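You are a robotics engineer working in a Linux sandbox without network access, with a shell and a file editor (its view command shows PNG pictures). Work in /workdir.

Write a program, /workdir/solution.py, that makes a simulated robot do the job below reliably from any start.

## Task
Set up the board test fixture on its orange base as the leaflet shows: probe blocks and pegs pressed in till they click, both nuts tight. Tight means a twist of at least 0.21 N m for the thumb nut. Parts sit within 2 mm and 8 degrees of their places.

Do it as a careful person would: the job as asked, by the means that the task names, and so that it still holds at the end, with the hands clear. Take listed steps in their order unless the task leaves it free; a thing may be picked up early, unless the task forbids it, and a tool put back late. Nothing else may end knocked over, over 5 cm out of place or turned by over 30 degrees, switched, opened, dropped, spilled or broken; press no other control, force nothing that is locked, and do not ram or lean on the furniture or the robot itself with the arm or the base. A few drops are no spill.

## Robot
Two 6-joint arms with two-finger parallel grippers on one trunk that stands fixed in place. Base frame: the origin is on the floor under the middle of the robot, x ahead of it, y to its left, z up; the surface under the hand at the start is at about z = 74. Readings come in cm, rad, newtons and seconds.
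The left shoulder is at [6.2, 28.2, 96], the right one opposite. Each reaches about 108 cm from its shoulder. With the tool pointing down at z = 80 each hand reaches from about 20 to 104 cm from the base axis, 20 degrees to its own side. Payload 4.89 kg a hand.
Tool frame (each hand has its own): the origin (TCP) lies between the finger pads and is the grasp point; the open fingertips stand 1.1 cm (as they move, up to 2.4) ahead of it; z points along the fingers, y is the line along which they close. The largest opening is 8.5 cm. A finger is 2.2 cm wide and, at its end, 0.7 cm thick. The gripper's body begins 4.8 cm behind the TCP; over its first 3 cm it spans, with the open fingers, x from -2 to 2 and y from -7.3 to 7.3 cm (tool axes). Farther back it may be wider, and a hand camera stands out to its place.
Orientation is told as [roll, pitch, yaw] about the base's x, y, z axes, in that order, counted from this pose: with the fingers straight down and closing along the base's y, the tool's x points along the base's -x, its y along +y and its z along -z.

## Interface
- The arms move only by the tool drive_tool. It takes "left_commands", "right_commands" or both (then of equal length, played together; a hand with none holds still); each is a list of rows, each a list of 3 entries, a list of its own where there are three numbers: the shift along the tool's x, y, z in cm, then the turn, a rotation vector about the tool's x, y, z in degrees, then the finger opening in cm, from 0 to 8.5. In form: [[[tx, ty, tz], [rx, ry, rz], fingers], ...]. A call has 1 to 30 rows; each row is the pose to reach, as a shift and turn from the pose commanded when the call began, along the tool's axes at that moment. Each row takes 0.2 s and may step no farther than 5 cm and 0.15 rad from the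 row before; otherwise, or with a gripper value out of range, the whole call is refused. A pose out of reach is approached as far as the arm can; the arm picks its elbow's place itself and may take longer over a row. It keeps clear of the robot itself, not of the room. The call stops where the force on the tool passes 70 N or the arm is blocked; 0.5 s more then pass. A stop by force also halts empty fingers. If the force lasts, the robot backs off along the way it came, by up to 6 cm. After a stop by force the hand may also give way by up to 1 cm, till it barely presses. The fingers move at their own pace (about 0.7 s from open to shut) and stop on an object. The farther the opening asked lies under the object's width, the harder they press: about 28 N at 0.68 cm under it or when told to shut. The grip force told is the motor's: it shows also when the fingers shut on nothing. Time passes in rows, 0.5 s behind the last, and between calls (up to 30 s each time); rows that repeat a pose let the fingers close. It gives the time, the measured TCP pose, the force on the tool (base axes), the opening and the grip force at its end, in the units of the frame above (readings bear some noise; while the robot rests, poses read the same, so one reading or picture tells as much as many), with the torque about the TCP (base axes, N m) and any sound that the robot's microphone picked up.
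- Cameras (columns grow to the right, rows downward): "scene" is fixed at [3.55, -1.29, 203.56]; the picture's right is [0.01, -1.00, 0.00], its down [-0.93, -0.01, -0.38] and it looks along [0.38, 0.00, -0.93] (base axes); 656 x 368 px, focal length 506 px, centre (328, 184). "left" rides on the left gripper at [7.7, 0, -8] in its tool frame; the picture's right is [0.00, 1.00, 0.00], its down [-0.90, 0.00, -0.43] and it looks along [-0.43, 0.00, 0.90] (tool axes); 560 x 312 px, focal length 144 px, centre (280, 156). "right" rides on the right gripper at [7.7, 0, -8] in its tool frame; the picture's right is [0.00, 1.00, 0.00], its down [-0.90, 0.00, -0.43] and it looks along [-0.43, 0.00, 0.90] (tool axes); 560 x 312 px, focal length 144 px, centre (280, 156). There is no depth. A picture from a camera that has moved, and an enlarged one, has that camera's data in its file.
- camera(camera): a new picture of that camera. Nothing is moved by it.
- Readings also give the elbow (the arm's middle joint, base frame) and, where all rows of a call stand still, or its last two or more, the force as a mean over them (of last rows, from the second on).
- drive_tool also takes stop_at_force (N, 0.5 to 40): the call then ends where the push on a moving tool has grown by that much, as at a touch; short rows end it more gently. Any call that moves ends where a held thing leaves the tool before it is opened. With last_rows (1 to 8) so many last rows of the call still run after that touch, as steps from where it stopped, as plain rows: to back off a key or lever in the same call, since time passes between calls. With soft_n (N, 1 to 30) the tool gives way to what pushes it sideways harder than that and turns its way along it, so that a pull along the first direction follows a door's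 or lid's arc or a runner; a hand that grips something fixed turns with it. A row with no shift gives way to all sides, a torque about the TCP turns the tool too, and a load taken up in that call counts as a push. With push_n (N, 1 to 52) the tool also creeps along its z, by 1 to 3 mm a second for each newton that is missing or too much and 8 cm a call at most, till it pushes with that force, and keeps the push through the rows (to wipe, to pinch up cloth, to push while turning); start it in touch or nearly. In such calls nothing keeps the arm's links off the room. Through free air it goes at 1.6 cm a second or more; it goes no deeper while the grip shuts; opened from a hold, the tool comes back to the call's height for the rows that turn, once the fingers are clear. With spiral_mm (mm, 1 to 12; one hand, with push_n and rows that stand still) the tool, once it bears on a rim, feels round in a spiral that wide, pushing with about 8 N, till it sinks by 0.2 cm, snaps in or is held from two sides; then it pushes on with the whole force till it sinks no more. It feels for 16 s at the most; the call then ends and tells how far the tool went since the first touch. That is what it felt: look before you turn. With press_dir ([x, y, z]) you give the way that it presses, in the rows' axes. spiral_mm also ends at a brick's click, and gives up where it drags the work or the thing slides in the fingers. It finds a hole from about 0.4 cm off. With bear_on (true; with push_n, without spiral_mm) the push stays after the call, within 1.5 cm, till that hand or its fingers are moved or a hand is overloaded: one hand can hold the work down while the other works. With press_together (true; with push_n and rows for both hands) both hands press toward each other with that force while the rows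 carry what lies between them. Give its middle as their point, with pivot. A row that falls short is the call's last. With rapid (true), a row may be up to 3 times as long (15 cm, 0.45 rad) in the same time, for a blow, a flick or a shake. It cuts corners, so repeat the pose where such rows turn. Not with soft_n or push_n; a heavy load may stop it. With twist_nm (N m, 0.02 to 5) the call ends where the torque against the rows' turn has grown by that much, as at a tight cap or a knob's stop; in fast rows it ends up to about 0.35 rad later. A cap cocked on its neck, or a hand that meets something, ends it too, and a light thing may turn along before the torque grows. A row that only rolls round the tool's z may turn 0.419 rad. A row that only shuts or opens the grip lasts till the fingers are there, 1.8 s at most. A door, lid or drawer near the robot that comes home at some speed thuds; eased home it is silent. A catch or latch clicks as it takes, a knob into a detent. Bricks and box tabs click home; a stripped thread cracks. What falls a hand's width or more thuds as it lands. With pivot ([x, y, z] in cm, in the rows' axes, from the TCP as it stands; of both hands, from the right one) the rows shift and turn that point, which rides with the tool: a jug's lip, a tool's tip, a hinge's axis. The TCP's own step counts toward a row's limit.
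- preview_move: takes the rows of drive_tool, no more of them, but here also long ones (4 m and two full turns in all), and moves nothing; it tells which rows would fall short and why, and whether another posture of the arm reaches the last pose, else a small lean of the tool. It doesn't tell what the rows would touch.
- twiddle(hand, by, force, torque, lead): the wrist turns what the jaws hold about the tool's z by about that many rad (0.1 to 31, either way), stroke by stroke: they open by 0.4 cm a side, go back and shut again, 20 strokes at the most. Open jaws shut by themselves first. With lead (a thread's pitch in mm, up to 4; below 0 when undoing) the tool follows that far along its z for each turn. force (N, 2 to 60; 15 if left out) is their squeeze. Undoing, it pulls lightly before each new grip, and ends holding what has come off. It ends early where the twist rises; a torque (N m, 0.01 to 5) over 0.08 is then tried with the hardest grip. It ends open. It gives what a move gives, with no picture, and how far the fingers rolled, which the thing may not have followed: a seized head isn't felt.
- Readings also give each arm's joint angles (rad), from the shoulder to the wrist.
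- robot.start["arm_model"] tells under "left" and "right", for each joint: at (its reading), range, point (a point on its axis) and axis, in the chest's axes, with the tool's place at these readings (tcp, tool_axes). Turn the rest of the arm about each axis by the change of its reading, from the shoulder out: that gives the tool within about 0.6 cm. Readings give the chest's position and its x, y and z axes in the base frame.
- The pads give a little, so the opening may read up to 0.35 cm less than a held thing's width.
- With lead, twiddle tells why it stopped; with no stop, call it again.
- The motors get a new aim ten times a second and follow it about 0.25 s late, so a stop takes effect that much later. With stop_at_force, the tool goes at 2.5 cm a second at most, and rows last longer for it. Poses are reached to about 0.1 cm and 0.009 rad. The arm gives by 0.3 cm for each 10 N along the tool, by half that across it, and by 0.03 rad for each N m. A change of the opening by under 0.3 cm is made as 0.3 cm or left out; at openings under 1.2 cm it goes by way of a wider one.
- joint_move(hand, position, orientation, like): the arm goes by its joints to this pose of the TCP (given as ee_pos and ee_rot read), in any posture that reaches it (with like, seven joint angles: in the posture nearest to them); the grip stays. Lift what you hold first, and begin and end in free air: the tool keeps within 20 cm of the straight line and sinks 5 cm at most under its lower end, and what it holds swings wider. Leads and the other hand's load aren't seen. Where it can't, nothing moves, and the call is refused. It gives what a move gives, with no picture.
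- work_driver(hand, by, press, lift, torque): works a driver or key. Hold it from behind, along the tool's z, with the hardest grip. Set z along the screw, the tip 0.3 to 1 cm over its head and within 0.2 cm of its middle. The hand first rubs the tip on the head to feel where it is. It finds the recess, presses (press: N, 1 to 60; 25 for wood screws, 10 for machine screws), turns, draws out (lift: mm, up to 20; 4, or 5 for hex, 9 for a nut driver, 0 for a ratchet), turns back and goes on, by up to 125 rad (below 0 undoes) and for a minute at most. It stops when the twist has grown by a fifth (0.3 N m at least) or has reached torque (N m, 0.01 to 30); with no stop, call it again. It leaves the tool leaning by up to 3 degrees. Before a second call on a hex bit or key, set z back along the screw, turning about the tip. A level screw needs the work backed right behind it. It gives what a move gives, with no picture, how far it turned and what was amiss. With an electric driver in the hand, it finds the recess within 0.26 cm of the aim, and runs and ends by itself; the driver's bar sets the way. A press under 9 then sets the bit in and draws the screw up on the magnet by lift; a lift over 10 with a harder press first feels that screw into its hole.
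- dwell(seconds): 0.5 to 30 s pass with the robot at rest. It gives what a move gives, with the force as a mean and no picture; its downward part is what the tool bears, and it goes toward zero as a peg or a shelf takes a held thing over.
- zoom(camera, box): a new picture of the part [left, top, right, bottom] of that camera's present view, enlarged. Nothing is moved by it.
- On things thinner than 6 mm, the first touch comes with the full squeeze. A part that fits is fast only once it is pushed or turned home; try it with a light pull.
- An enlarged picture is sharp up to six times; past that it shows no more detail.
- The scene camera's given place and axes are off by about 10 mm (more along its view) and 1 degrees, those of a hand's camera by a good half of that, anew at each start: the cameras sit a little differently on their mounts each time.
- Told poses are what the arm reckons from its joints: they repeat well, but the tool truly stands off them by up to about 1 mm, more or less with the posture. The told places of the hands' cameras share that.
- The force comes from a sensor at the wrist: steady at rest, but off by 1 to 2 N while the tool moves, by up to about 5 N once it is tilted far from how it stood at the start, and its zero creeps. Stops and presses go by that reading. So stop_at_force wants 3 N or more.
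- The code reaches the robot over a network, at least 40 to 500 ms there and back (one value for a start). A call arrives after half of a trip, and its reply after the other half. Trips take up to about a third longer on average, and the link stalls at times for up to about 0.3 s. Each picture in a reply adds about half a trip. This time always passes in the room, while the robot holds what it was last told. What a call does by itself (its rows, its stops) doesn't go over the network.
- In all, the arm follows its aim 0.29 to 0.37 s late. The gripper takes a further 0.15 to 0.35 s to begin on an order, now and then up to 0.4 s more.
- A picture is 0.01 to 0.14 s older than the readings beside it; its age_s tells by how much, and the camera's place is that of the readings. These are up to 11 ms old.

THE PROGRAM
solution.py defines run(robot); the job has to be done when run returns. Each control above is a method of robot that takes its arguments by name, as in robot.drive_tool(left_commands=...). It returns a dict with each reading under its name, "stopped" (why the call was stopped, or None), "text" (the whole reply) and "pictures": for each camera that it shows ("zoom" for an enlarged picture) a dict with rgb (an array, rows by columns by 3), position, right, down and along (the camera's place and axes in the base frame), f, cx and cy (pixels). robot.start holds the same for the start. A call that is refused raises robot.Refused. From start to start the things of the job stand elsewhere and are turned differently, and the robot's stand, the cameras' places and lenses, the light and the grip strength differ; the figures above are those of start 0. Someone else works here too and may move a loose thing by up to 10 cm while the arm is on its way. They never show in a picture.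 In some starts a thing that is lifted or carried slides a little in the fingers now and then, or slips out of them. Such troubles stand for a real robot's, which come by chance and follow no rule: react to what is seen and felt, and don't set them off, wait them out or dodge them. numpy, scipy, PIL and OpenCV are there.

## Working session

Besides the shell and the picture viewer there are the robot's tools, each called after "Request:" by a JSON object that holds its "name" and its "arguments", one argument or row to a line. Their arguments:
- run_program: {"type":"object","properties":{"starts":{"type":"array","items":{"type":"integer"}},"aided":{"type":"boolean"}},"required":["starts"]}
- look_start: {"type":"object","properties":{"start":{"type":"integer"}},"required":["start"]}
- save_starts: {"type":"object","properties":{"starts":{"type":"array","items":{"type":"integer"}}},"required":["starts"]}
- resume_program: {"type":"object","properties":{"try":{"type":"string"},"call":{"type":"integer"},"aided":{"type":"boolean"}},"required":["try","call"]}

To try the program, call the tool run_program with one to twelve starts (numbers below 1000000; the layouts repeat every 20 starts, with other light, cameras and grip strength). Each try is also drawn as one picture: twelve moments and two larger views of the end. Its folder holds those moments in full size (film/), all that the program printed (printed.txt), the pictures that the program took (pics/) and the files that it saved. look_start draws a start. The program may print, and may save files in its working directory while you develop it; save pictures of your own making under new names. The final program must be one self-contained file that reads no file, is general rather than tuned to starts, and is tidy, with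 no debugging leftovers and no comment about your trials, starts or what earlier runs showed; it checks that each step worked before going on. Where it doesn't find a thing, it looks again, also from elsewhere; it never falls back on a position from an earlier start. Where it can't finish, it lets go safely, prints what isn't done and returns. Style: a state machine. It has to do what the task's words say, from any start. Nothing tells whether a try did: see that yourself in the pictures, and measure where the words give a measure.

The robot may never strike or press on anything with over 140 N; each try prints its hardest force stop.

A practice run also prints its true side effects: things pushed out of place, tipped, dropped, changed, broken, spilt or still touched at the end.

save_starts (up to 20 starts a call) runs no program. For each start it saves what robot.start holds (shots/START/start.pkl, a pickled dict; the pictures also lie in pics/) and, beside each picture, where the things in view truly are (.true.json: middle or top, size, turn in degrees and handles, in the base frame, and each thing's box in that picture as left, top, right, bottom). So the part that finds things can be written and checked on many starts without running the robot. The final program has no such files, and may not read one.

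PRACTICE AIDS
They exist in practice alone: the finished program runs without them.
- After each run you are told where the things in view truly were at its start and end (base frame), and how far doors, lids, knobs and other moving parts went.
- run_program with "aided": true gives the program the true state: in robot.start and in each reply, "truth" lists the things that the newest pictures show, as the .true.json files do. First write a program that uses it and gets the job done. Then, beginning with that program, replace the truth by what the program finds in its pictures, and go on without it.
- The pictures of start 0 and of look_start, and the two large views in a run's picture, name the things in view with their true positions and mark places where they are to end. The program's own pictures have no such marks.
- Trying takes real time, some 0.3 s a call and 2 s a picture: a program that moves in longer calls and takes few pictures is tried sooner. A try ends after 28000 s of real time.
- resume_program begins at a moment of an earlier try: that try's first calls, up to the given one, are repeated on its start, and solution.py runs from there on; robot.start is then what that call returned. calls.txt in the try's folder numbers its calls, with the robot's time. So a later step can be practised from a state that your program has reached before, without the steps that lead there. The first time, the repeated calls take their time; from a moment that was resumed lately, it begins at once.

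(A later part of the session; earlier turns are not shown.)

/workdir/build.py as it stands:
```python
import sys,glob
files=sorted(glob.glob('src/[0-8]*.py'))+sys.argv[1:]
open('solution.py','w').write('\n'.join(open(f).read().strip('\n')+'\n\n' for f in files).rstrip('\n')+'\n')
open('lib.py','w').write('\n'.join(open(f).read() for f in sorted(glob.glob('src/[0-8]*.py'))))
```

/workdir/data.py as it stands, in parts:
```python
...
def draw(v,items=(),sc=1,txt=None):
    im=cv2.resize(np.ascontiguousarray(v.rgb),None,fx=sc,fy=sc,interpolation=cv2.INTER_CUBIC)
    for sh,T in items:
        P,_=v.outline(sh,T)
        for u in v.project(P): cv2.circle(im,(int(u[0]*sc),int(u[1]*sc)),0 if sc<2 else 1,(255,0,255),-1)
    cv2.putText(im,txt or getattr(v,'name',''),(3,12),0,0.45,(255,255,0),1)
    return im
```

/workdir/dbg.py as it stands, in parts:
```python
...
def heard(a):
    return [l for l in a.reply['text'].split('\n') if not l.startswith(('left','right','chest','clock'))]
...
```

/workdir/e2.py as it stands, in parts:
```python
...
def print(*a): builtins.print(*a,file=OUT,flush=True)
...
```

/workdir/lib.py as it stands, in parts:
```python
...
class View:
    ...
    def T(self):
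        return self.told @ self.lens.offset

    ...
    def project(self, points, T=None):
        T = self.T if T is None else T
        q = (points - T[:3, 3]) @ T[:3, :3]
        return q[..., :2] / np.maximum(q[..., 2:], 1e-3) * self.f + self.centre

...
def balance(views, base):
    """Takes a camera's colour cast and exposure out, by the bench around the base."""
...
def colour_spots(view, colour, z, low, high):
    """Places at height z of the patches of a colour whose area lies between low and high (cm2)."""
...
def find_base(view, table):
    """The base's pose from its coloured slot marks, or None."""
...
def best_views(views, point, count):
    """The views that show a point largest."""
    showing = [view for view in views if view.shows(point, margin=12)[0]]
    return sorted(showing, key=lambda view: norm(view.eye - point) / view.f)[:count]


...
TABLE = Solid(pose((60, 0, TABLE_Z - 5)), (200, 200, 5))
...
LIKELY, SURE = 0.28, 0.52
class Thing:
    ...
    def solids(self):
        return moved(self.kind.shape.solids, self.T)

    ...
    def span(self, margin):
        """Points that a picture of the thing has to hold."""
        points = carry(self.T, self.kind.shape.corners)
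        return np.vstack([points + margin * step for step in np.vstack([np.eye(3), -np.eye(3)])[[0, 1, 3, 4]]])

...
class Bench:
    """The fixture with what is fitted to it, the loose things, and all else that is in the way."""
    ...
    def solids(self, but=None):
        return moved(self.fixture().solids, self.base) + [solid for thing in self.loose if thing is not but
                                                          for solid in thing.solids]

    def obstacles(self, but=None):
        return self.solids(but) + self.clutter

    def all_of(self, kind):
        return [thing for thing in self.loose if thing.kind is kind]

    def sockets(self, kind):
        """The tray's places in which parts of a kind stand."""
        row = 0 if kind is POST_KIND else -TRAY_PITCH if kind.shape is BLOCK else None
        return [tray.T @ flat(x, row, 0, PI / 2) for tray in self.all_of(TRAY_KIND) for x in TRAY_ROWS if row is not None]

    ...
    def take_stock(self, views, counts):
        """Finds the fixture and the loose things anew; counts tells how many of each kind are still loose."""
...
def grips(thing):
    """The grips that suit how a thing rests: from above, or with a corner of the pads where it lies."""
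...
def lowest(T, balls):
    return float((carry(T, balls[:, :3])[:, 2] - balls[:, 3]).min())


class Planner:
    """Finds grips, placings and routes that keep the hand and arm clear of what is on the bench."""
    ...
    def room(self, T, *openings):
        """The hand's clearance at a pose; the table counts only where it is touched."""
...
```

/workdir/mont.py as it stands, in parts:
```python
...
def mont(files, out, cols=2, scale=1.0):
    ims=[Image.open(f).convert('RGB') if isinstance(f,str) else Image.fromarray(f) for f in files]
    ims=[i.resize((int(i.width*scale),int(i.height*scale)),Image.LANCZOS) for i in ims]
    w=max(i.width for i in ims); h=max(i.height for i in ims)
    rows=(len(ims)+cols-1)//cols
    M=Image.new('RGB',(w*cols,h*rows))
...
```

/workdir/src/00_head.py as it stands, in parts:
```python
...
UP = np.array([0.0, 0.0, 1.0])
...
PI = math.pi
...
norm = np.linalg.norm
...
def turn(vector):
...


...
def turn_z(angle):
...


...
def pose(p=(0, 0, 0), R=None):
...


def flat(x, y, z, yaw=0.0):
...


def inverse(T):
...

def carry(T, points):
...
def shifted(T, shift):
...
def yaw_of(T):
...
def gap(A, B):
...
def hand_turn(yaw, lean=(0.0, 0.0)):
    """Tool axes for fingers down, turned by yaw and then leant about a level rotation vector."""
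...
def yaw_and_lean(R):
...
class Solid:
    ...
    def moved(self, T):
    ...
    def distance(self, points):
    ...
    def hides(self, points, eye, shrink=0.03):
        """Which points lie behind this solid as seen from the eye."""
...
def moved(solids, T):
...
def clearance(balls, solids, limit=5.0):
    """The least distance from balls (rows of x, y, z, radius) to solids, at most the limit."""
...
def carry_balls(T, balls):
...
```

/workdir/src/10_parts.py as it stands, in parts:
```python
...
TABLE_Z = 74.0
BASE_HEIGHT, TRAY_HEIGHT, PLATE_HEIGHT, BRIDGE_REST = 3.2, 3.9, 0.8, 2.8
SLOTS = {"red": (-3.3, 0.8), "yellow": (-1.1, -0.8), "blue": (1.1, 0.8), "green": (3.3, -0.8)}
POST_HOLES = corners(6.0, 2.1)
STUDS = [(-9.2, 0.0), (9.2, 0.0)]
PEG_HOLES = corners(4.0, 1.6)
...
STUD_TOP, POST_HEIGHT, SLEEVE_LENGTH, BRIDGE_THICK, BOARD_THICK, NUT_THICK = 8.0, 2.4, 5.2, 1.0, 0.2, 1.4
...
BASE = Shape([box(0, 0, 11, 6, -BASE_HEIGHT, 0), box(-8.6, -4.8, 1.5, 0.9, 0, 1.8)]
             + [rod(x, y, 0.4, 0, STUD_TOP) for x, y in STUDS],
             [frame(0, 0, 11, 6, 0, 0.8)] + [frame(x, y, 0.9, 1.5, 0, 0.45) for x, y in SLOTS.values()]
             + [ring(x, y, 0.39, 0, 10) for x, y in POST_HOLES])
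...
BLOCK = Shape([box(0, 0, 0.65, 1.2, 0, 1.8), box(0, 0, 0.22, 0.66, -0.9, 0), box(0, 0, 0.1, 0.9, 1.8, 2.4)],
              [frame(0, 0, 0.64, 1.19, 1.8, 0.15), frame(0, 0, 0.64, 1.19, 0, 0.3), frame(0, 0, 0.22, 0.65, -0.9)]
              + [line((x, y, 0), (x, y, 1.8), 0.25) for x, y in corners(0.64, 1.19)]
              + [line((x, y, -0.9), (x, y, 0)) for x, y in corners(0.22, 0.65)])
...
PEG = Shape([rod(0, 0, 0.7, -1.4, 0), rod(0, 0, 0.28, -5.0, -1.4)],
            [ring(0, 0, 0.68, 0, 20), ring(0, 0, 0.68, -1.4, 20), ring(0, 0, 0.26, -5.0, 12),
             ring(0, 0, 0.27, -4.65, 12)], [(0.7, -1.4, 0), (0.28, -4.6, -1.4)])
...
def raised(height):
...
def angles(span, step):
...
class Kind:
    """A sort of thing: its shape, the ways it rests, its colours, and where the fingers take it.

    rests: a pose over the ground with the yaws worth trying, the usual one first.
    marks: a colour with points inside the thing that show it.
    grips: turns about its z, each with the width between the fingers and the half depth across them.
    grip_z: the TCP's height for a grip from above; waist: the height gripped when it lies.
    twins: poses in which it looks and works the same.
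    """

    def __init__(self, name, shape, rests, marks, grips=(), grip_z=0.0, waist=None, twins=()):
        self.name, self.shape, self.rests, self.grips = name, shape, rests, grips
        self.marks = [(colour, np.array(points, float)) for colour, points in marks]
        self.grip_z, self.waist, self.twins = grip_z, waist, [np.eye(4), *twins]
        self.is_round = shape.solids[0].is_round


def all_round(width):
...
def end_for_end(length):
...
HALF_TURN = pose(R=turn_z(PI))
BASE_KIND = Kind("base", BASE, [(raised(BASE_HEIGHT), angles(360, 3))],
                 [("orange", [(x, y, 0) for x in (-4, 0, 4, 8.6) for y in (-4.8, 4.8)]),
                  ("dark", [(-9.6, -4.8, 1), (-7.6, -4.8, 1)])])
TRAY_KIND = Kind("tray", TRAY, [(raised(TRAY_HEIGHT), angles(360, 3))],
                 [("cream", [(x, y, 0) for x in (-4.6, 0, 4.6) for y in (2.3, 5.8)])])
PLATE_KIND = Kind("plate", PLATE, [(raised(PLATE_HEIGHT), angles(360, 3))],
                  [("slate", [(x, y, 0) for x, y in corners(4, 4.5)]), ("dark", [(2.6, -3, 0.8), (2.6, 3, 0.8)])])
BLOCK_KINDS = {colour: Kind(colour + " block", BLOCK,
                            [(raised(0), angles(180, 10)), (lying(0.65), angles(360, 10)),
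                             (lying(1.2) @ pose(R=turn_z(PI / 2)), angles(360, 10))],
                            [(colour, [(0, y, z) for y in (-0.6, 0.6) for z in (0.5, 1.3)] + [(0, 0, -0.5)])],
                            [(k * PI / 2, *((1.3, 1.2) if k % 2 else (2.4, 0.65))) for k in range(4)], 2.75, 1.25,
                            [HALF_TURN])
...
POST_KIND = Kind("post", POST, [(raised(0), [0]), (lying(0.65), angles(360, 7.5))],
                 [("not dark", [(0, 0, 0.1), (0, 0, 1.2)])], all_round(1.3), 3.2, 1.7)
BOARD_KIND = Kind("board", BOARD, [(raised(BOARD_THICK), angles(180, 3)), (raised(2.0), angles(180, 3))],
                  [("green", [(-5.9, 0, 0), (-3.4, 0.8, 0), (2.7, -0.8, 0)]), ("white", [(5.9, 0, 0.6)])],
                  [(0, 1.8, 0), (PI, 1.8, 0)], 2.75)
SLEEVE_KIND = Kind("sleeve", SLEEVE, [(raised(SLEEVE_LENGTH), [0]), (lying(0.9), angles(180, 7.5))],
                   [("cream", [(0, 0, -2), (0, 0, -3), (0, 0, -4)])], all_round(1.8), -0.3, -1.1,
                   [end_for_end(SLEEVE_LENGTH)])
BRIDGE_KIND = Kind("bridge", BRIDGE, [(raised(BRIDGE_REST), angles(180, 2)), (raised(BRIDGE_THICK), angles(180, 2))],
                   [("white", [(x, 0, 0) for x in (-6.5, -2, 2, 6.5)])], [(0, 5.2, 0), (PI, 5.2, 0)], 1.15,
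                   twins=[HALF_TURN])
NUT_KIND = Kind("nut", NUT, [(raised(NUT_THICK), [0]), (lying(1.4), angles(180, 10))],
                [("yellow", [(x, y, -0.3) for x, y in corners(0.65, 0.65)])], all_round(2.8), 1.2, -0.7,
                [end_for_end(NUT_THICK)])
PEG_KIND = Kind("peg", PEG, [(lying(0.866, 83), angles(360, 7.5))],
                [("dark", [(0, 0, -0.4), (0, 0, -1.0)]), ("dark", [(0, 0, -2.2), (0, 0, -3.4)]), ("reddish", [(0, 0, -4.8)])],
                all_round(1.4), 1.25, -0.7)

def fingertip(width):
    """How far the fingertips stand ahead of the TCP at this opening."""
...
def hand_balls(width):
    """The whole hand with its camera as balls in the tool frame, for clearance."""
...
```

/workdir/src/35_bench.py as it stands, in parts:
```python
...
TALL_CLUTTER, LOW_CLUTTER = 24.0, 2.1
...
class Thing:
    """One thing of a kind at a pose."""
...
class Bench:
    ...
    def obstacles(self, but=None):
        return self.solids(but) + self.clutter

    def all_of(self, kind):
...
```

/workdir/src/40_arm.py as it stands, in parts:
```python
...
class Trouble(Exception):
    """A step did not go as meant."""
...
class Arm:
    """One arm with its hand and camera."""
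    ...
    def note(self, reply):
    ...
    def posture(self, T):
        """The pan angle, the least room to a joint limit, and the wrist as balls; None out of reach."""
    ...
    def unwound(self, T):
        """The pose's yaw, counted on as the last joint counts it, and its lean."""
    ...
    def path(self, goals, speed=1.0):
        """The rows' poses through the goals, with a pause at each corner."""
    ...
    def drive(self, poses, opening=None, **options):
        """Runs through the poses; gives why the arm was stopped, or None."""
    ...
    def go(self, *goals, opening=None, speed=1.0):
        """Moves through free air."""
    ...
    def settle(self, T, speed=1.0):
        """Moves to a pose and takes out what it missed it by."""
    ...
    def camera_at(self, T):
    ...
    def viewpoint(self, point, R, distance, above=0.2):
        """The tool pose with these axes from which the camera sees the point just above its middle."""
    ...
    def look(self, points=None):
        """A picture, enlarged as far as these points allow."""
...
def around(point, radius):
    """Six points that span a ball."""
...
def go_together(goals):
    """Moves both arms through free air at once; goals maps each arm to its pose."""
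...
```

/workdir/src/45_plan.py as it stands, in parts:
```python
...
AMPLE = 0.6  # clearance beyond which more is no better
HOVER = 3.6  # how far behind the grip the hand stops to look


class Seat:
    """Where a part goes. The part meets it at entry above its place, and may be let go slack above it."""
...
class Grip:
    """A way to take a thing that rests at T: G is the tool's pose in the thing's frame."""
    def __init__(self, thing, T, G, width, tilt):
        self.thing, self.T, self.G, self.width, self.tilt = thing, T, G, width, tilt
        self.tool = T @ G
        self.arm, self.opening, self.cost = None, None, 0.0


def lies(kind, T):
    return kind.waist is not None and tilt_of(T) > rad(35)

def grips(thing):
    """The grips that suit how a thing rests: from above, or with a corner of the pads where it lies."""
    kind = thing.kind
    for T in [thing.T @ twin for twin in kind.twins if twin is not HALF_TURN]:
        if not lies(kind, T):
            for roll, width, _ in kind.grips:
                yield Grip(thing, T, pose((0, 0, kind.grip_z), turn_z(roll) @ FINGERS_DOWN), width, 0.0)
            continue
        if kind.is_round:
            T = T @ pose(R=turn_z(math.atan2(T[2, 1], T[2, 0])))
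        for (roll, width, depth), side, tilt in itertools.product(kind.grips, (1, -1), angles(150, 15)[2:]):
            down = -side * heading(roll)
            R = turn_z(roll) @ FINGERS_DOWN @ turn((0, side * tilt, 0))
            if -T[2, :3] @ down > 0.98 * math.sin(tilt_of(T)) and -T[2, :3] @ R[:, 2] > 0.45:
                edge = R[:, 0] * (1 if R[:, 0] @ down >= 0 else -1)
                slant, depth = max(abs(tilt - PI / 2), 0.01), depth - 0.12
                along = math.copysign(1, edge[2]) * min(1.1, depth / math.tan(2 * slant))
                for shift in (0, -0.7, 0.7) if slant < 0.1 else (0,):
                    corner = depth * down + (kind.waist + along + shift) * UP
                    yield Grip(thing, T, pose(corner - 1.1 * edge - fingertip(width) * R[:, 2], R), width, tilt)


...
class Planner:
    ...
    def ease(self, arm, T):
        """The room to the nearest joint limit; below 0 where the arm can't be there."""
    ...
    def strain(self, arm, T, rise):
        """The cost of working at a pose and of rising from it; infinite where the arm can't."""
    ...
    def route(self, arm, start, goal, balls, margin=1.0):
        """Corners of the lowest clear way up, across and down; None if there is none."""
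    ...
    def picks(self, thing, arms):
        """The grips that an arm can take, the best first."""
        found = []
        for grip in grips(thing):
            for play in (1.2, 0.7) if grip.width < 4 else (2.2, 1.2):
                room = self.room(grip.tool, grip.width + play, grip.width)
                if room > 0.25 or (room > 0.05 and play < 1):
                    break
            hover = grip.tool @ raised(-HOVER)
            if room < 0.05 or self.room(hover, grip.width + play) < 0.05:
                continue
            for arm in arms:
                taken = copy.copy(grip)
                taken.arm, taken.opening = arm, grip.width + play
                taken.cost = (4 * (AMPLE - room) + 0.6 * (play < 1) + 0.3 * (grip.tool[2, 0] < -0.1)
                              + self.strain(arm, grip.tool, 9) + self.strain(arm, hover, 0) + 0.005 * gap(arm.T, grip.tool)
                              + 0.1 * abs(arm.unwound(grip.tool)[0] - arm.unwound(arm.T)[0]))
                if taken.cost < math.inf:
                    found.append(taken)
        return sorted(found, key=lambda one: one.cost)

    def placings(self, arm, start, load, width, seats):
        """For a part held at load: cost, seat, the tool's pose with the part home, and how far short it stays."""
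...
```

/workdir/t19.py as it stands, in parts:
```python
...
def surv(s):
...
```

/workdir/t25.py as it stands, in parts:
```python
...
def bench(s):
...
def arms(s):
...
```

```bash
cd /workdir && cat > t26.py <<'E'
from t25 import *
ims=[]
for s in (1,5,7,16,19,8,0,11):
    B=bench(s); A=arms(s)
    B.loose=[t for t in B.loose if t.kind in (TRAY_KIND,PLATE_KIND,PEG_KIND)]
    for th in B.all_of(PEG_KIND):
        P=Planner(B.obstacles(th)); best=max(((P.room(g.tool,g.width+.7,g.width),np.degrees(g.tilt)) for g in grips(th)))
        if best[0]<0.4:
            W,_=surv(s); v=best_views(W,th.middle,12); v=min(v,key=lambda v:norm((v.eye-th.middle)[:2]))
            im=draw(v,[(PEG,th.T)],3,' '); u=(v.project(th.middle)*3).astype(int); im=np.pad(im,((200,200),(200,200),(0,0)))[u[1]:u[1]+400,u[0]:u[0]+400].copy()
            cv2.putText(im,f'{s} {best[0]:.2f} {best[1]:.0f}',(3,20),0,.7,(255,255,0),2); ims.append(im)
            pts=carry(th.T,[(0,0,0),(0,0,-1.4),(0,0,-5)])
            print(s,np.round(best,2),th.middle,[(n,so.distance(pts).round(2)) for n,so in (('base',BASE.solids[0].moved(B.base)),('tray',B.all_of(TRAY_KIND)[0].solids[0]))+tuple(('clut',c) for c in B.clutter) if so.distance(pts).min()<4])
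mont(ims,'v/a.png',4,1)
E
python t26.py
```

```text
1 [-0.46 90.  ] [65.8  16.38 74.56] [('base', array([3.4, 2.9, 1.6])), ('tray', array([1.77, 2.31, 3.72]))]
5 [-0.09 90.  ] [53.   17.79 74.56] [('tray', array([2.33, 2.38, 2.96]))]
7 [ -0.53 105.  ] [45.8  15.32 74.56] [('base', array([1.95, 1.87, 4.09])), ('tray', array([5.85, 4.47, 0.9 ]))]
7 [-0.88 90.  ] [54.32 17.06 74.56] [('base', array([3.11, 3.07, 2.94])), ('tray', array([1.54, 1.59, 1.71]))]
16 [ -0.05 105.  ] [38.95 20.59 74.56] [('tray', array([0.24, 1.6 , 5.13]))]
19 [ 0.04 30.  ] [72.83 15.22 74.56] [('tray', array([2.48, 2.62, 3.46]))]
```

View /workdir/v/a.png

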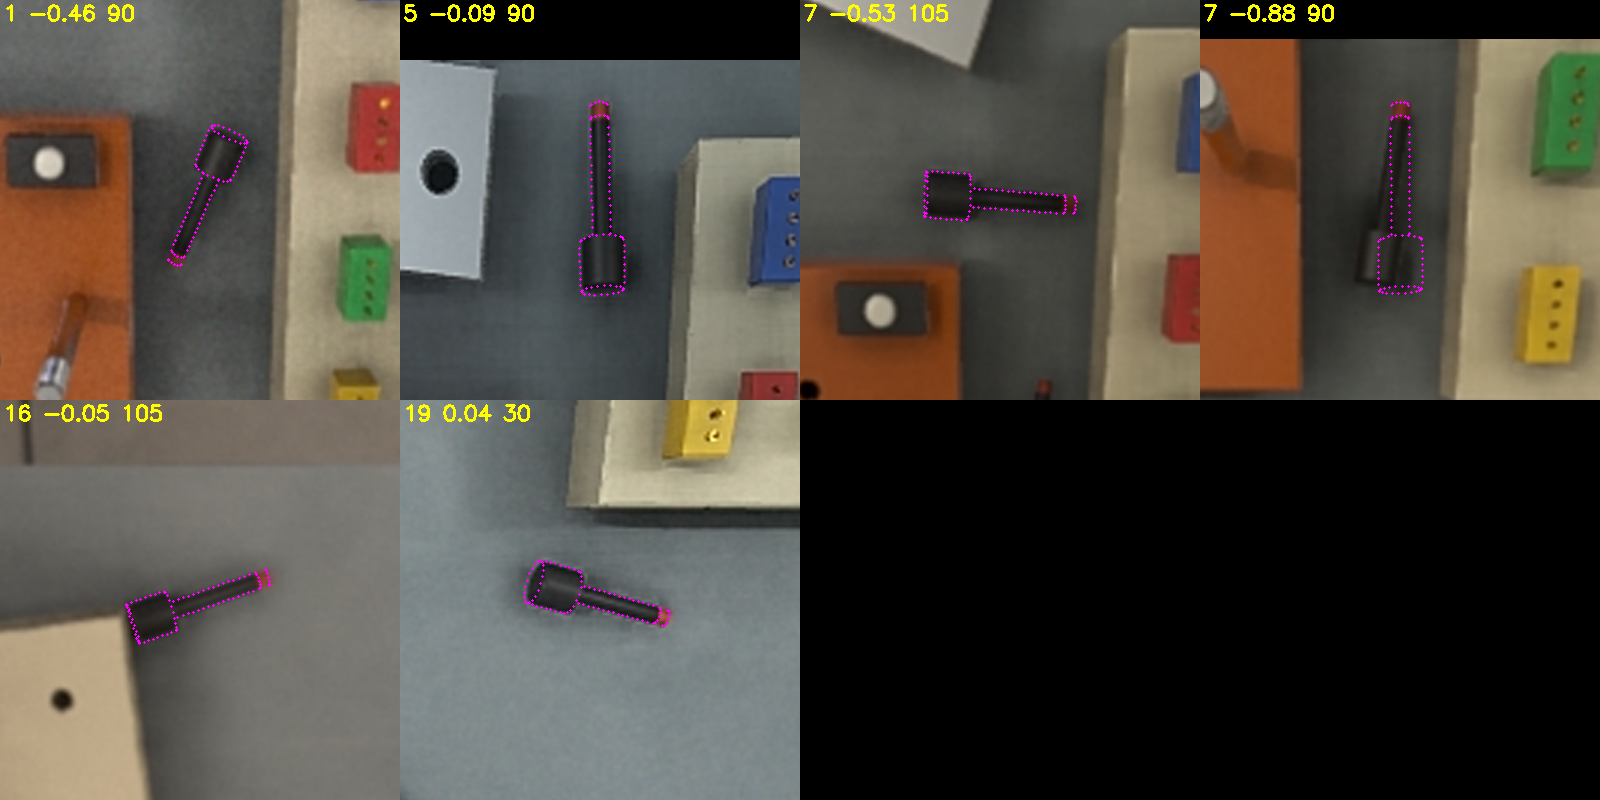

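```bash
cd /workdir && python - <<'E'
p='src/10_parts.py'; s=open(p).read()
s=s.replace('''    twins: poses in which it looks and works the same.
    """

    def __init__(self, name, shape, rests, marks, grips=(), grip_z=0.0, waist=None, twins=()):
        self.name, self.shape, self.rests, self.grips = name, shape, rests, grips
''','''    twins: poses in which it looks and works the same.
    pinches: further grips for tight places when it lies: height, turn from across it, width, depth past its axis.
    """

    def __init__(self, name, shape, rests, marks, grips=(), grip_z=0.0, waist=None, twins=(), pinches=()):
        self.name, self.shape, self.rests, self.grips, self.pinches = name, shape, rests, grips, pinches
''')
s=s.replace("all_round(1.3), 3.2, 1.7)","all_round(1.3), 3.2, 1.7,\n                 pinches=[(1.1, PI / 2, 4.4, 0.5)])")
s=s.replace("[end_for_end(SLEEVE_LENGTH)])","[end_for_end(SLEEVE_LENGTH)], [(-2.6, PI / 2, 5.2, 0.75), (-2.6, 0, 1.8, 0.75)])")
s=s.replace("all_round(1.4), 1.25, -0.7)","all_round(1.4), 1.25, -0.7,\n                pinches=[(-2.5, PI / 2, 5.0, 0.14), (-2.7, 0, 0.56, 0.28), (-3.6, 0, 0.56, 0.18)])")
open(p,'w').write(s)
p='src/45_plan.py'; s=open(p).read()
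s=s.replace('''            T = T @ pose(R=turn_z(math.atan2(T[2, 1], T[2, 0])))
''','''            T = T @ pose(R=turn_z(math.atan2(T[2, 1], T[2, 0])))
        for (z, across, width, depth), roll in itertools.product(kind.pinches, (0, PI)):
            R = turn((0, -PI / 2, 0)) @ turn_z(across + roll)
            yield Grip(thing, T, pose((fingertip(width) - depth, 0, z), R), width, PI)
''')
s=s.replace("(1.2, 0.7) if","(1.2, 0.8) if")
s+='''
    def transfers(self, picks, seats):
        """Each grip with its best placing, the cheapest first."""
        found = []
        for grip in picks:
            awkward = 1.5 * abs(grip.tilt - PI / 4) if grip.tilt else 0.0
            if len(found) < 6 or grip.cost + awkward < found[5][0]:
                for placing in self.placings(grip.arm, grip.tool, grip.load(), grip.width, seats)[:1]:
                    found = sorted(found + [(grip.cost + awkward + placing[0], grip, placing)], key=lambda one: one[0])
        return found

    def first_with_route(self, transfers):
        for cost, grip, (_, seat, tool, _) in transfers:
            balls = np.vstack([hand_balls(grip.width), grip.load().balls()])
            if self.route(grip.arm, shifted(grip.tool, LIFT * UP), shifted(tool, (seat.entry + ABOVE) * UP), balls):
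                return cost, grip, seat
        return None
'''
s=s.replace('''        self.arm, self.opening, self.cost = None, None, 0.0
''','''        self.arm, self.opening, self.cost = None, None, 0.0

    def load(self):
        return Thing(self.thing.kind, inverse(self.G))
''')
s=s.replace("HOVER = 3.6  # how far behind the grip the hand stops to look\n","HOVER = 3.6  # how far behind the grip the hand stops to look\nLIFT = 1.6  # how far a part is drawn up slowly\nABOVE = 0.8  # how far over its seat a part is lined up\n")
open(p,'w').write(s)
p='src/35_bench.py'; s=open(p).read()
s=s.replace('''        return self.solids(but) + self.clutter
''','''        """All that is in the way; low clutter can't be as high as marked where the thing itself lies."""
        return self.solids(but) + [solid for solid in self.clutter if but is None or solid.half[2] > LOW_CLUTTER
                                   or clearance(but.balls(1), [solid]) > -0.1]
''')
open(p,'w').write(s)
E
python build.py
(OMP_NUM_THREADS=1 python t25.py 0 1 5 7  > /tmp/a.txt 2>&1 &  OMP_NUM_THREADS=1 python t25.py 11 13 16 19 > /tmp/b.txt 2>&1; wait); cat /tmp/a.txt /tmp/b.txt | cut -c60-
```

```text
 . pegR45:0.60 peg:RELAY(120/0.60 105/0.60) pegL45:0.60 peg:RELAY(180/0.60 180/0.60)
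. . . . . nutR0:0.46 pegL60:0.60 pegL60:0.60 peg:RELAY(180/0.60 180/0.60) peg:RELAY()
. . . . . . pegL45:0.60 pegR45:0.60 pegL60:0.60 peg:RELAY(180/0.36 180/0.36)
boa:RELAY() . . . . . pegR45:0.60 peg:RELAY(180/0.34 180/0.34) pegL60:0.60 peg:RELAY()
 . . . . . . peg:RELAY(105/0.60 90/0.60) peg:RELAY(105/0.60 135/0.60) pegL45:0.60 peg:RELAY(90/0.60 135/0.60)
 . . sleR45:0.35 . . . pegL45:0.60 peg:RELAY(60/0.60 75/0.60) pegL45:0.60 peg:RELAY(75/0.60 75/0.60)
 . . . . . . pegL45:0.60 peg:RELAY(180/0.60 180/0.60) pegR45:0.55 pegR60:0.42
 . . sleR45:0.60 . . . pegL30:0.60 peg:RELAY(180/0.29 180/0.29) peg:RELAY(75/0.60 75/0.60) pegR30:0.60
```

```bash
cd /workdir && cat > t27.py <<'E'
from t25 import *
def why(B,th,n=4):
    obs=[(t.kind.name,s) for t in B.loose if t is not th for s in t.solids]+[('base%d'%i,s.moved(B.base)) for i,s in enumerate(BASE.solids)]+[('clut%.0f'%c.half[2],c) for c in B.clutter if any(c is o for o in B.obstacles(th))]
    R=[]
    for g in grips(th):
        own=hand_balls(g.width+.8); b=carry_balls(g.tool,own); d=[((s.distance(b[:,:3])-b[:,3]),n) for n,s in obs]
        dd,nm=min(d,key=lambda x:x[0].min()); R.append((round(dd.min(),2),nm,round(np.degrees(g.tilt)),g.width,own[dd.argmin()].round(1),round(lowest(g.tool,own)-74,2)))
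    for r in sorted(R,key=lambda r:-r[0])[:n]: print('  ',r)
if __name__=='__main__':
  B=bench(7); why(B,B.all_of(BOARD_KIND)[0]); print([ (c.T[:3,3],c.half) for c in B.clutter], B.all_of(BOARD_KIND)[0].T[:3,3])
  for s,i in ((1,3),(7,3)):
    B=bench(s); th=B.all_of(PEG_KIND)[i]; B.loose=[t for t in B.loose if t.kind in (TRAY_KIND,PLATE_KIND,PEG_KIND)]; print(s,th.middle); why(B,th,6)
E
python t27.py
```

```text
   (np.float64(0.01), 'clut1', 0, 1.8, array([-0.7, -2.2,  1.3,  0.4]), 1.33)
   (np.float64(0.01), 'clut1', 0, 1.8, array([0.7, 2.2, 1.3, 0.4]), 1.33)
[(array([79.89, -4.76, 87.19]), array([ 2.3, 22. , 16. ])), (array([73.09, 53.2 , 86.  ]), array([11.03,  7.4 , 12.  ])), (array([ 59.44, -19.67,  75.05]), array([2.47, 2.47, 1.05])), (array([72.11, 44.08, 75.05]), array([1.27, 3.45, 1.05]))] [ 60.42 -14.15  75.75]
1 [65.8  16.38 74.56]
   (np.float64(-0.09), 'base0', 180, 5.0, array([-0.7,  3.8, -1. ,  0.4]), 0.15)
   (np.float64(-0.09), 'base0', 180, 5.0, array([ 0.7, -3.8, -1. ,  0.4]), 0.15)
   (np.float64(-0.23), 'base1', 180, 0.56, array([ 0.6, -2.8, -2.6,  1. ]), 0.12)
   (np.float64(-0.23), 'base1', 180, 0.56, array([-0.6,  2.8, -2.6,  1. ]), 0.12)
   (np.float64(-0.51), 'tray', 90, 1.4, array([0.7, 2. , 1.3, 0.4]), 0.1)
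   (np.float64(-0.51), 'tray', 90, 1.4, array([-0.7, -2. ,  1.3,  0.4]), 0.1)
7 [54.32 17.06 74.56]
   (np.float64(0.06), 'tray', 180, 5.0, array([-1.2,  3.6, -2.6,  0.8]), 0.15)
   (np.float64(-0.79), 'base2', 180, 0.56, array([ 0.6,  4.3, -4.9,  1. ]), 0.11)
   (np.float64(-0.79), 'base2', 180, 0.56, array([-0.6, -4.3, -4.9,  1. ]), 0.11)
   (np.float64(-0.9), 'tray', 90, 1.4, array([ 0.7, -2. ,  1.3,  0.4]), 0.01)
   (np.float64(-0.9), 'tray', 90, 1.4, array([-0.7,  2. ,  1.3,  0.4]), 0.01)
   (np.float64(-0.93), 'tray', 90, 1.4, array([ 0.7, -2. ,  1.3,  0.4]), 0.1)
```

```bash
cd /workdir && python - <<'E'
p='src/10_parts.py'; s=open(p).read()
s=s.replace("(-2.7, 0, 0.56, 0.28), (-3.6, 0, 0.56, 0.18)])","(-3.1, 0, 0.56, 0.19)])")
open(p,'w').write(s)
p='src/45_plan.py'; s=open(p).read()
s=s.replace('''        for (z, across, width, depth), roll in itertools.product(kind.pinches, (0, PI)):
            R = turn((0, -PI / 2, 0)) @ turn_z(across + roll)
            yield Grip(thing, T, pose((fingertip(width) - depth, 0, z), R), width, PI)
''','''        for (z, across, width, depth), roll, shift in itertools.product(kind.pinches, (0, PI), (0, -0.55, 0.55)):
            R = turn((0, -PI / 2, 0)) @ turn_z(across + roll)
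            yield Grip(thing, T, pose(np.array([fingertip(width) - depth, 0, z]) + shift * R[:, 0], R), width, PI + abs(shift))
''')
open(p,'w').write(s)
E
python build.py; python t27.py | grep -A2 -E '^(1|7) '
cat > src/50_job.py <<'E'

# ---------------------------------------------------------------- the job

class Step:
    """One part to fit: its place on the base, the level that the fingers must stay over, and how it goes in."""

    def __init__(self, kind, place, floor, entry, push, slack=0.0):
        self.kind, self.place, self.floor = kind, pose(place), floor
        self.entry, self.push, self.slack = entry, push, slack
        self.clicks = kind is PEG_KIND or kind.shape is BLOCK
        self.clicked, self.tight, self.failures = False, False, 0


def leaflet_steps():
    bridge_top = SLEEVE_LENGTH + BRIDGE_THICK
    return ([Step(BLOCK_KINDS[colour], (x, y, 0), 0, 0.9, 8) for colour, (x, y) in SLOTS.items()]
            + [Step(POST_KIND, (x, y, 0), 0, 1.15, 8, 0.4) for x, y in POST_HOLES]
            + [Step(BOARD_KIND, (0, 0, POST_HEIGHT + BOARD_THICK), 0, 0.9, 5)]
            + [Step(SLEEVE_KIND, (x, y, SLEEVE_LENGTH), 0, STUD_TOP, 6) for x, y in STUDS]
            + [Step(BRIDGE_KIND, (0, 0, bridge_top), 0, STUD_TOP - SLEEVE_LENGTH, 8)]
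            + [Step(NUT_KIND, (x, y, bridge_top + NUT_THICK + THREAD), bridge_top, 1.2, 5, 0.3) for x, y in STUDS]
            + [Step(PEG_KIND, (x, y, bridge_top + 1.4), bridge_top, 3.6, 5, 2.0) for x, y in PEG_HOLES])


THREAD = 0.6  # how far a nut runs down its thread
TIGHT = 0.21
MOST_FAILURES = 7
State = enum.Enum("State", "CALIBRATE SURVEY CHOOSE LOCATE PICK CARRY SEAT TIGHTEN PRESS CHECK RECOVER FINISH DONE")


class Job:
    """The state machine. Each state is the method of its name and gives the next state."""

    def __init__(self, robot):
        self.robot, self.arms = robot, [Arm(robot, "left"), Arm(robot, "right")]
        self.arm, self.bench, self.steps = self.arms[0], None, leaflet_steps()
        self.grip, self.seat_aim, self.placing = None, None, None
        self.surveys, self.mishaps, self.bad_grips = 0, 0, []

    def run(self):
        state = State.CALIBRATE
        while state is not State.DONE:
            try:
                state = getattr(self, state.name.lower())()
            except (Trouble, self.robot.Refused) as trouble:
                self.tell(f"{state.name.lower()}: {trouble}")
                state = State.DONE if state is State.FINISH else State.RECOVER
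        for step in self.steps:
            print(f"Not done: the {step.kind.name} at {step.place[:2, 3].round(1)} on the base.")

    def tell(self, text):
        print(text)

    @property
    def step(self):
        return self.steps[0]

    # moving about

    def planner(self, but=None, bold=False):
        """A planner for the bench as it is known; a bold one doesn't mind low clutter."""
        obstacles = [solid for solid in self.bench.obstacles(but)
                     if not (bold and solid in self.bench.clutter and solid.half[2] < LOW_CLUTTER)]
        return Planner(obstacles, -0.15 if bold else 0.05)

    def parking(self, arm):
        return pose((38, -50 * arm.inward, 104), hand_turn(0))

    def hand_and_load(self, opening=None):
        arm = self.arm
        balls = [hand_balls(round(arm.width, 1)), hand_balls(round(arm.width if opening is None else opening, 1))]
        return np.vstack(balls + ([arm.load.balls()] if arm.load else []))

    def travel(self, goal, opening=None):
        """Takes the working hand up, across and down to a pose."""
        corners = self.planner().route(self.arm, self.arm.aim, goal, self.hand_and_load(opening))
        if corners is None:
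            raise Trouble("there is no clear way")
        self.arm.go(*corners, opening=opening)

    def rise(self, arm, z):
        goal = shifted(arm.aim, max(0.0, z - arm.aim[2, 3]) * UP)
        while goal[2, 3] > arm.aim[2, 3] + 0.5 and arm.posture(goal) is None:
            goal = shifted(goal, -UP)
        if goal[2, 3] > arm.aim[2, 3] + 0.5:
            arm.go(goal)

    def take_arm(self, arm):
        """Makes an arm the working one, with the other out of the way."""
        for other in self.arms:
            if other is not arm and gap(other.T, self.parking(other)) > 2:
                self.arm = other
                self.travel(self.parking(other))
        self.arm = arm

    def glance(self, span, yaw, aside, distance=21.0, but=None):
        """A picture of some points from above and a little to one side."""
        arm, middle = self.arm, span.mean(0)
        planner, solids, options = self.planner(), self.bench.solids(but), []
        balls = self.hand_and_load()
        for turned, side, further in itertools.product((0, 0.8, -0.8, 1.6, -1.6), (aside, -aside, 0), (0, 4, 9)):
            R = hand_turn(yaw + turned)
            T = shifted(arm.viewpoint(middle, R, distance + further), side * R[:, 1])
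            if planner.ease(arm, T) > 0 and clearance(carry_balls(T, balls), planner.obstacles + [TABLE]) > 1.5:
                eye = arm.camera_at(T)[:3, 3]
                hidden = but is not None and np.any([solid.hides(span, eye) for solid in solids if solid.reach > 3], 0).mean()
                options.append((abs(turned) + 0.7 * (side == 0) + 0.1 * further + 3 * hidden + 0.01 * gap(T, arm.T), T))
        for _, T in sorted(options, key=lambda one: one[0])[:6]:
            corners = planner.route(arm, arm.aim, T, balls)
            if corners:
                arm.go(*corners)
                return arm.look(span)
        raise Trouble("there is no place to look from")

    # finding the fixture and the parts

    def calibrate(self):
        """Finds the base, and learns from it how each hand's camera sits."""
        base = None
        for x, y in ((54, 22), (44, 30), (62, 16), (54, 22)):
            go_together({arm: pose((x, -y * arm.inward, 103), hand_turn(0)) for arm in self.arms})
            for arm in self.arms:
                for spot in colour_spots(arm.look(), "orange", TABLE_Z + BASE_HEIGHT, 90, 450):
                    base = base if base is not None else find_base(arm.look(around(spot, 11)), TABLE_Z)
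            for arm, other in (self.arms, self.arms[::-1]):
                if base is not None and not arm.lens.known:
                    base = self.circle_base(arm, other, base)
            if base is not None:
                self.bench = Bench(base)
                return State.SURVEY
        self.tell("The fixture's base was not found.")
        return State.FINISH

    def circle_base(self, arm, other, base):
        views, arm.lens.offset = [], np.eye(4)
        for yaw, lean in ((0, (0, 0.3)), (1.3, (0.2, 0)), (0.6, (0, -0.25)), (-0.6, (0.3, 0)), (-1.3, (-0.25, 0)), (0, (0, 0))):
            T = arm.within_reach(arm.viewpoint(base[:3, 3], hand_turn(yaw * arm.inward, (lean[0] * arm.inward, lean[1])), 25))
            go_together({arm: T, other: self.parking(other)})
            views.append(arm.look(Thing(BASE_KIND, base).top(0.5)))
        base = calibrate(views, base)
        arm.lens.known = base is not None
        return base

    def survey(self):
        """Looks over the bench with both cameras, from other places each time, and takes stock."""
        grids = (((-22, -9, 4), (31, 11, -11, -31), 99), ((-17, -4, 8), (22, 2, -20, -40), 98),
                 ((-26, -13, 0), (27, 15, -4, -24), 98))
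        xs, ys, z = grids[self.surveys % len(grids)]
        x0, y0 = self.bench.base[:2, 3]
        for arm in self.arms:
            self.rise(arm, z)
        views = []
        for k, x in [(1, x) for x in xs] + [(0, x) for x in xs[::-1]]:
            go_together({arm: arm.within_reach(pose((x0 + x + 7.7, y0 + y, z), hand_turn(0)))
                         for arm, y in zip(self.arms, ys[k::2])})
            views += [arm.look(carry(arm.camera_at(arm.T), [(-0.95, -0.8, 1), (0.95, 0.25, 1)])) for arm in self.arms]
        if not self.surveys:
            for arm in self.arms:
                balance([view for view in views if view.lens is arm.lens], self.bench.base)
        self.surveys += 1
        held = self.arm.load
        self.bench.take_stock(views, collections.Counter(step.kind for step in self.steps[bool(held):]))
        return State.CARRY if held else State.CHOOSE

    # choosing a part and a grip

    def final_seat(self):
        step, bench = self.step, self.bench
        T = bench.base @ step.place
        if step.kind is PEG_KIND:
            bridge = next(part for part in bench.fitted if part.kind is BRIDGE_KIND)
            T = bench.base @ bridge.T @ shifted(step.place, -bridge.T[2, 3] * UP)
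        return Seat(T, bench.base[2, 3] + step.floor, step.entry, step.slack, True)

    def tray_seats(self, kind):
        return [Seat(T, T[2, 3], self.step.entry, 0.6) for T in self.bench.sockets(kind)
                if all(norm((thing.middle - T[:3, 3])[:2]) > 2 for thing in self.bench.loose if thing.kind is not TRAY_KIND)]

    def open_seats(self, planner, kind, T):
        """Places on the bare bench where a part that rests at T can be laid so that it is well gripped next."""
        rests = [rest @ way for rest, _ in kind.rests for way in (np.eye(4), HALF_TURN)]
        rest = max(rests, key=lambda one: one[2, :3] @ T[2, :3])
        spots = [np.r_[spot, TABLE_Z] for spot in self.bench.free_spots]
        spots = [spot for spot in spots if clearance(np.r_[spot, 4.0][None], planner.obstacles) > 0]
        seats = []
        for spot in sorted(spots, key=lambda one: norm(one - T[:3, 3]) + norm(one - self.bench.base[:3, 3]))[:90:5]:
            for yaw in angles(360, 45):
                goal = flat(*spot, yaw) @ shifted(rest, -carry(rest, kind.shape.middle) * (1, 1, 0))
                picks = planner.picks(Thing(kind, goal), self.arms, (0, PI / 4))
                if picks and planner.room(picks[0].tool, picks[0].opening) > 0.4 and picks[0].cost < 1.8:
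                    seats.append(Seat(goal, TABLE_Z, 0.0, 0.3))
            if len(seats) >= 8:
                break
        return seats

    def plan(self, things, arms):
        """The best grip on one of the things, with its seat: the final one if it can be, else one on the way."""
        for bold in (False, True):
            planners = [self.planner(thing, bold) for thing in things]
            picks = [planner.picks(thing, arms) for planner, thing in zip(planners, things)]
            for grip in itertools.chain(*picks):
                grip.cost += 4 * max(0.0, SURE - grip.thing.score) + sum(
                    2.0 for tool in self.bad_grips if gap(tool, grip.tool) < 1 and norm(tool - grip.tool) < 1)
            for seats in (lambda *_: [self.final_seat()], lambda _, kind, T: self.tray_seats(kind) if lies(kind, T) else [],
                          self.open_seats):
                plans = [planner.first_with_route(planner.transfers(some, seats(planner, some[0].thing.kind, some[0].T)))
                         for planner, some in zip(planners, picks) if some]
                if any(plans):
                    _, self.grip, self.seat_aim = min(filter(None, plans), key=lambda one: one[0])
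                    return True
        return False

    def choose(self):
        if not self.steps:
            return State.FINISH
        things = self.bench.all_of(self.step.kind)
        if things and self.plan(things, self.arms):
            return State.LOCATE
        self.tell(f"No {self.step.kind.name} is {'within reach' if things else 'in sight'}; looking again.")
        return self.after_failure(State.SURVEY)

    def after_failure(self, state):
        self.step.failures += 1
        return state if self.step.failures <= MOST_FAILURES else State.FINISH

    def locate(self):
        """Looks at the part from two sides, and ends with the open fingers lined up behind their grip."""
        thing = self.grip.thing
        self.take_arm(self.grip.arm)
        far = self.glance(thing.span(1.5), yaw_and_lean(self.grip.tool[:3, :3])[0], 7, but=thing)
        for views in ([far], None):
            if views is None:
                self.take_arm(self.grip.arm)
                self.travel(self.grip.tool @ raised(-HOVER), self.grip.opening)
                views = [far, self.arm.look(thing.span(0.7))]
            before = thing.T
            if not self.bench.refit(thing, views):
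                self.tell(f"The {thing.kind.name} is not where it was seen; looking again.")
                return self.after_failure(State.SURVEY)
            if len(views) == 1 and not self.plan([thing], [self.arm]):
                return self.after_failure(State.CHOOSE)
        self.grip.follow(thing.T @ inverse(before))
        return State.PICK

    # moving a part

    def pick(self):
        arm, grip = self.arm, self.grip
        arm.settle(grip.tool @ raised(-HOVER + 0.5))
        stopped = arm.drive(arm.path([grip.tool], 0.1), stop_at_force=8)
        if stopped:
            self.bad_grips.append(grip.tool)
            raise Trouble(f"the fingers met something on their way to the {grip.thing.kind.name}")
        arm.settle(grip.tool)
        arm.grip(0)
        if abs(arm.width - grip.width) > 0.4:
            self.bad_grips.append(grip.tool)
            raise Trouble(f"the fingers missed the {grip.thing.kind.name}")
        arm.load = grip.load()
        arm.load.T[[0, 2], 3] += (inverse(arm.T) @ grip.tool)[[0, 2], 3]
        self.bench.lift(grip.thing)
        arm.go(shifted(arm.aim, LIFT * UP), speed=0.08)
        return State.CARRY

    def carry(self):
        """Looks at the seat with the part in hand, and lines the part up over it."""
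        arm, bench, seat = self.arm, self.bench, self.seat_aim
        self.take_arm(arm)
        if seat.final:
            yaw = yaw_and_lean(self.best_placing(seat)[2][:3, :3])[0]
            large = arm.load.kind in (BOARD_KIND, BRIDGE_KIND)
            view = self.glance(Thing(BASE_KIND, bench.base).top(0.8), yaw, 11 if large else 5, 24)
            if not bench.follow_fixture([view], 1.0):
                self.tell("The fixture is not where it was seen; looking again.")
                return self.after_failure(State.SURVEY)
            seat = self.final_seat()
        self.placing = self.best_placing(seat)
        _, seat, tool, short = self.placing
        self.travel(shifted(tool, (max(seat.entry, short) + ABOVE) * UP))
        self.feel_load()
        return State.SEAT

    def best_placing(self, seat):
        arm = self.arm
        for bold in (False, True):
            for placing in self.planner(bold=bold).placings(arm, arm.aim, arm.load, self.grip.width, [seat]):
                return placing
        raise Trouble(f"the {arm.load.kind.name} can't be brought to its place")

    def feel_load(self):
        if self.arm.width < self.grip.width - 0.4:
            raise Trouble(f"the {self.arm.load.kind.name} is no longer in the fingers")

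    def seat(self):
        """Lowers the part into its seat, feeling round for it where it bears on the rim."""
        arm, step = self.arm, self.step
        _, seat, tool, short = self.placing
        home, rim = tool[2, 3] + short, tool[2, 3] + max(seat.entry, short)
        arm.settle(shifted(tool, (rim + 0.6 - tool[2, 3]) * UP))
        for _ in range(3 + int(seat.entry)):
            arm.lower(home - 0.05, (rim, home), 7)
            self.feel_load()
            inside = arm.T[2, 3] < rim - 0.45
            if arm.T[2, 3] < home + 0.3 or not seat.entry or (inside and step.clicks):
                break
            arm.drive([arm.aim] * 2, push_n=step.push, spiral_mm=4, press_dir=arm.downward())
            self.feel_load()
        else:
            raise Trouble(f"the {step.kind.name} doesn't go into its place")
        if seat.final and step.clicks and not short:
            arm.lower(home - 0.7, (rim, home), 22)
            step.clicked = arm.heard("snap")
        elif step.clicks and short and arm.T[2, 3] > home + 0.3:
            arm.lower(home, (rim, home), 10)
        if step.kind is NUT_KIND and seat.final:
            return State.TIGHTEN
        placed = Thing(step.kind, arm.T @ arm.load.T)
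        self.let_go()
        if not seat.final:
            self.bench.loose.append(Thing(step.kind, seat.T))
            return self.after_failure(State.CHOOSE)
        return State.PRESS if step.clicks and not step.clicked else State.CHECK

    def let_go(self):
        arm = self.arm
        arm.drive([arm.T])
        arm.grip(self.grip.width + 0.9)
        arm.load = None
        arm.go(arm.aim @ raised(-HOVER), speed=0.3)

    def tighten(self):
        """Runs the nut down, and measures the twist that it then takes."""
        arm, square, rolled = self.arm, self.arm.T, 0.0
        for _ in range(9):
            arm.twiddle(by=12.0 if rolled < 36 else 4.0, lead=1.0, torque=0.3)
            rolled += arm.reply.get("fingers rolled", 0.0)
            stopped = arm.reply["stopped"]
            arm.settle(pose((*square[:2, 3], arm.T[2, 3]), square[:3, :3]))
            if (stopped or rolled > 42) and self.twist_taken() > TIGHT + 0.04:
                self.step.tight = True
                break
        self.let_go()
        return State.CHECK

    def twist_taken(self):
        arm, T = self.arm, self.arm.aim
        rest = arm.twist()
        arm.grip(0)
        taken = 0.0
        for k in range(4):
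            arm.drive([T @ pose(R=turn_z(0.012 * (8 * k + i + 1))) for i in range(8)])
            taken = max(taken, abs(arm.twist() - rest))
            if taken > TIGHT + 0.06:
                break
        arm.grip(self.grip.width + 1.2)
        arm.go(T)
        return taken

    def press(self):
        """Presses the part home with the fingertips."""
        arm, step, seat = self.arm, self.step, self.final_seat()
        opening, top = (0.0, 0.0) if step.kind is PEG_KIND else (0.55, 1.8)
        planner = self.planner()
        yaws = yaw_of(seat.T) + (angles(360, 15) if step.kind is PEG_KIND else np.array([PI / 2, -PI / 2]))
        tools = [pose(seat.T[:3, 3] + (top + fingertip(opening)) * UP, hand_turn(yaw)) for yaw in yaws]
        tool = min(tools, key=lambda T: planner.strain(arm, T, 5) - 4 * planner.room(T, opening)
                   + 0.1 * abs(arm.unwound(T)[0] - arm.unwound(arm.T)[0]))
        proud = max(0.0, (self.left_at - seat.T)[2, 3])
        self.bench.loose.append(Thing(step.kind, shifted(seat.T, proud * UP)))
        try:
            self.travel(shifted(tool, (proud + 1.5) * UP), opening)
        finally:
            self.bench.loose.pop()
        arm.settle(shifted(tool, (proud + 0.7) * UP))
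        arm.lower(tool[2, 3] - 0.75, (tool[2, 3],), 24)
        step.clicked = step.clicked or arm.heard("snap")
        arm.go(shifted(tool, 5 * UP), speed=0.5)
        return State.CHECK

    def check(self):
        """Sees whether the part sits in its place; if it doesn't, it counts as loose again."""
        arm, step, bench = self.arm, self.step, self.bench
        place = self.final_seat().T
        thing = Thing(step.kind, shifted(place, -THREAD * UP * (step.kind is NUT_KIND)))
        if arm.opening < 1.0:
            arm.grip(3.0)
        views = [arm.look(thing.span(1.0))]
        off = bench.misfit(thing, views)
        if off is None or off > 0.2:
            views.append(self.glance(thing.span(1.5), yaw_and_lean(arm.T[:3, :3])[0], 7, but=thing))
            off = bench.misfit(thing, views)
        if off is not None and off < 0.3 and step.clicked == step.clicks and step.tight == (step.kind is NUT_KIND):
            bench.fitted.append(Thing(step.kind, inverse(bench.base) @ thing.T))
            self.steps.pop(0)
            return State.CHOOSE
        self.tell(f"The {step.kind.name} isn't home yet.")
        return self.after_failure(State.SURVEY)

    # when a step fails, and at the end

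    def recover(self):
        arm = self.arm
        self.mishaps += 1
        if self.bench is None:
            return State.CALIBRATE if self.mishaps < 3 else State.FINISH
        arm.note(self.robot.dwell(seconds=1.0))
        arm.aim = arm.T
        if arm.load and arm.width > self.grip.width - 0.4:
            self.rise(arm, self.bench.base[2, 3] + STUD_TOP + 8)
            return self.after_failure(State.CARRY)
        arm.load = None
        arm.grip(max(arm.width, self.grip.opening if self.grip else 3.0))
        arm.go(arm.aim @ raised(-HOVER), speed=0.3)
        return self.after_failure(State.SURVEY) if self.steps else State.FINISH

    def finish(self):
        for arm in self.arms:
            self.rise(arm, 100)
        go_together({arm: self.parking(arm) for arm in self.arms})
        return State.DONE


def run(robot):
    Job(robot).run()
E
```

```text
1 [65.8  16.38 74.56]
   (np.float64(-0.09), 'base0', 180, 5.0, array([-0.7,  3.8, -1. ,  0.4]), 0.15)
   (np.float64(-0.09), 'base0', 180, 5.0, array([ 0.7, -3.8, -1. ,  0.4]), 0.15)
--
7 [54.32 17.06 74.56]
   (np.float64(0.47), 'tray', 212, 5.0, array([-1.2,  3.6, -2.6,  0.8]), 0.15)
   (np.float64(0.06), 'tray', 180, 5.0, array([-1.2,  3.6, -2.6,  0.8]), 0.15)
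```

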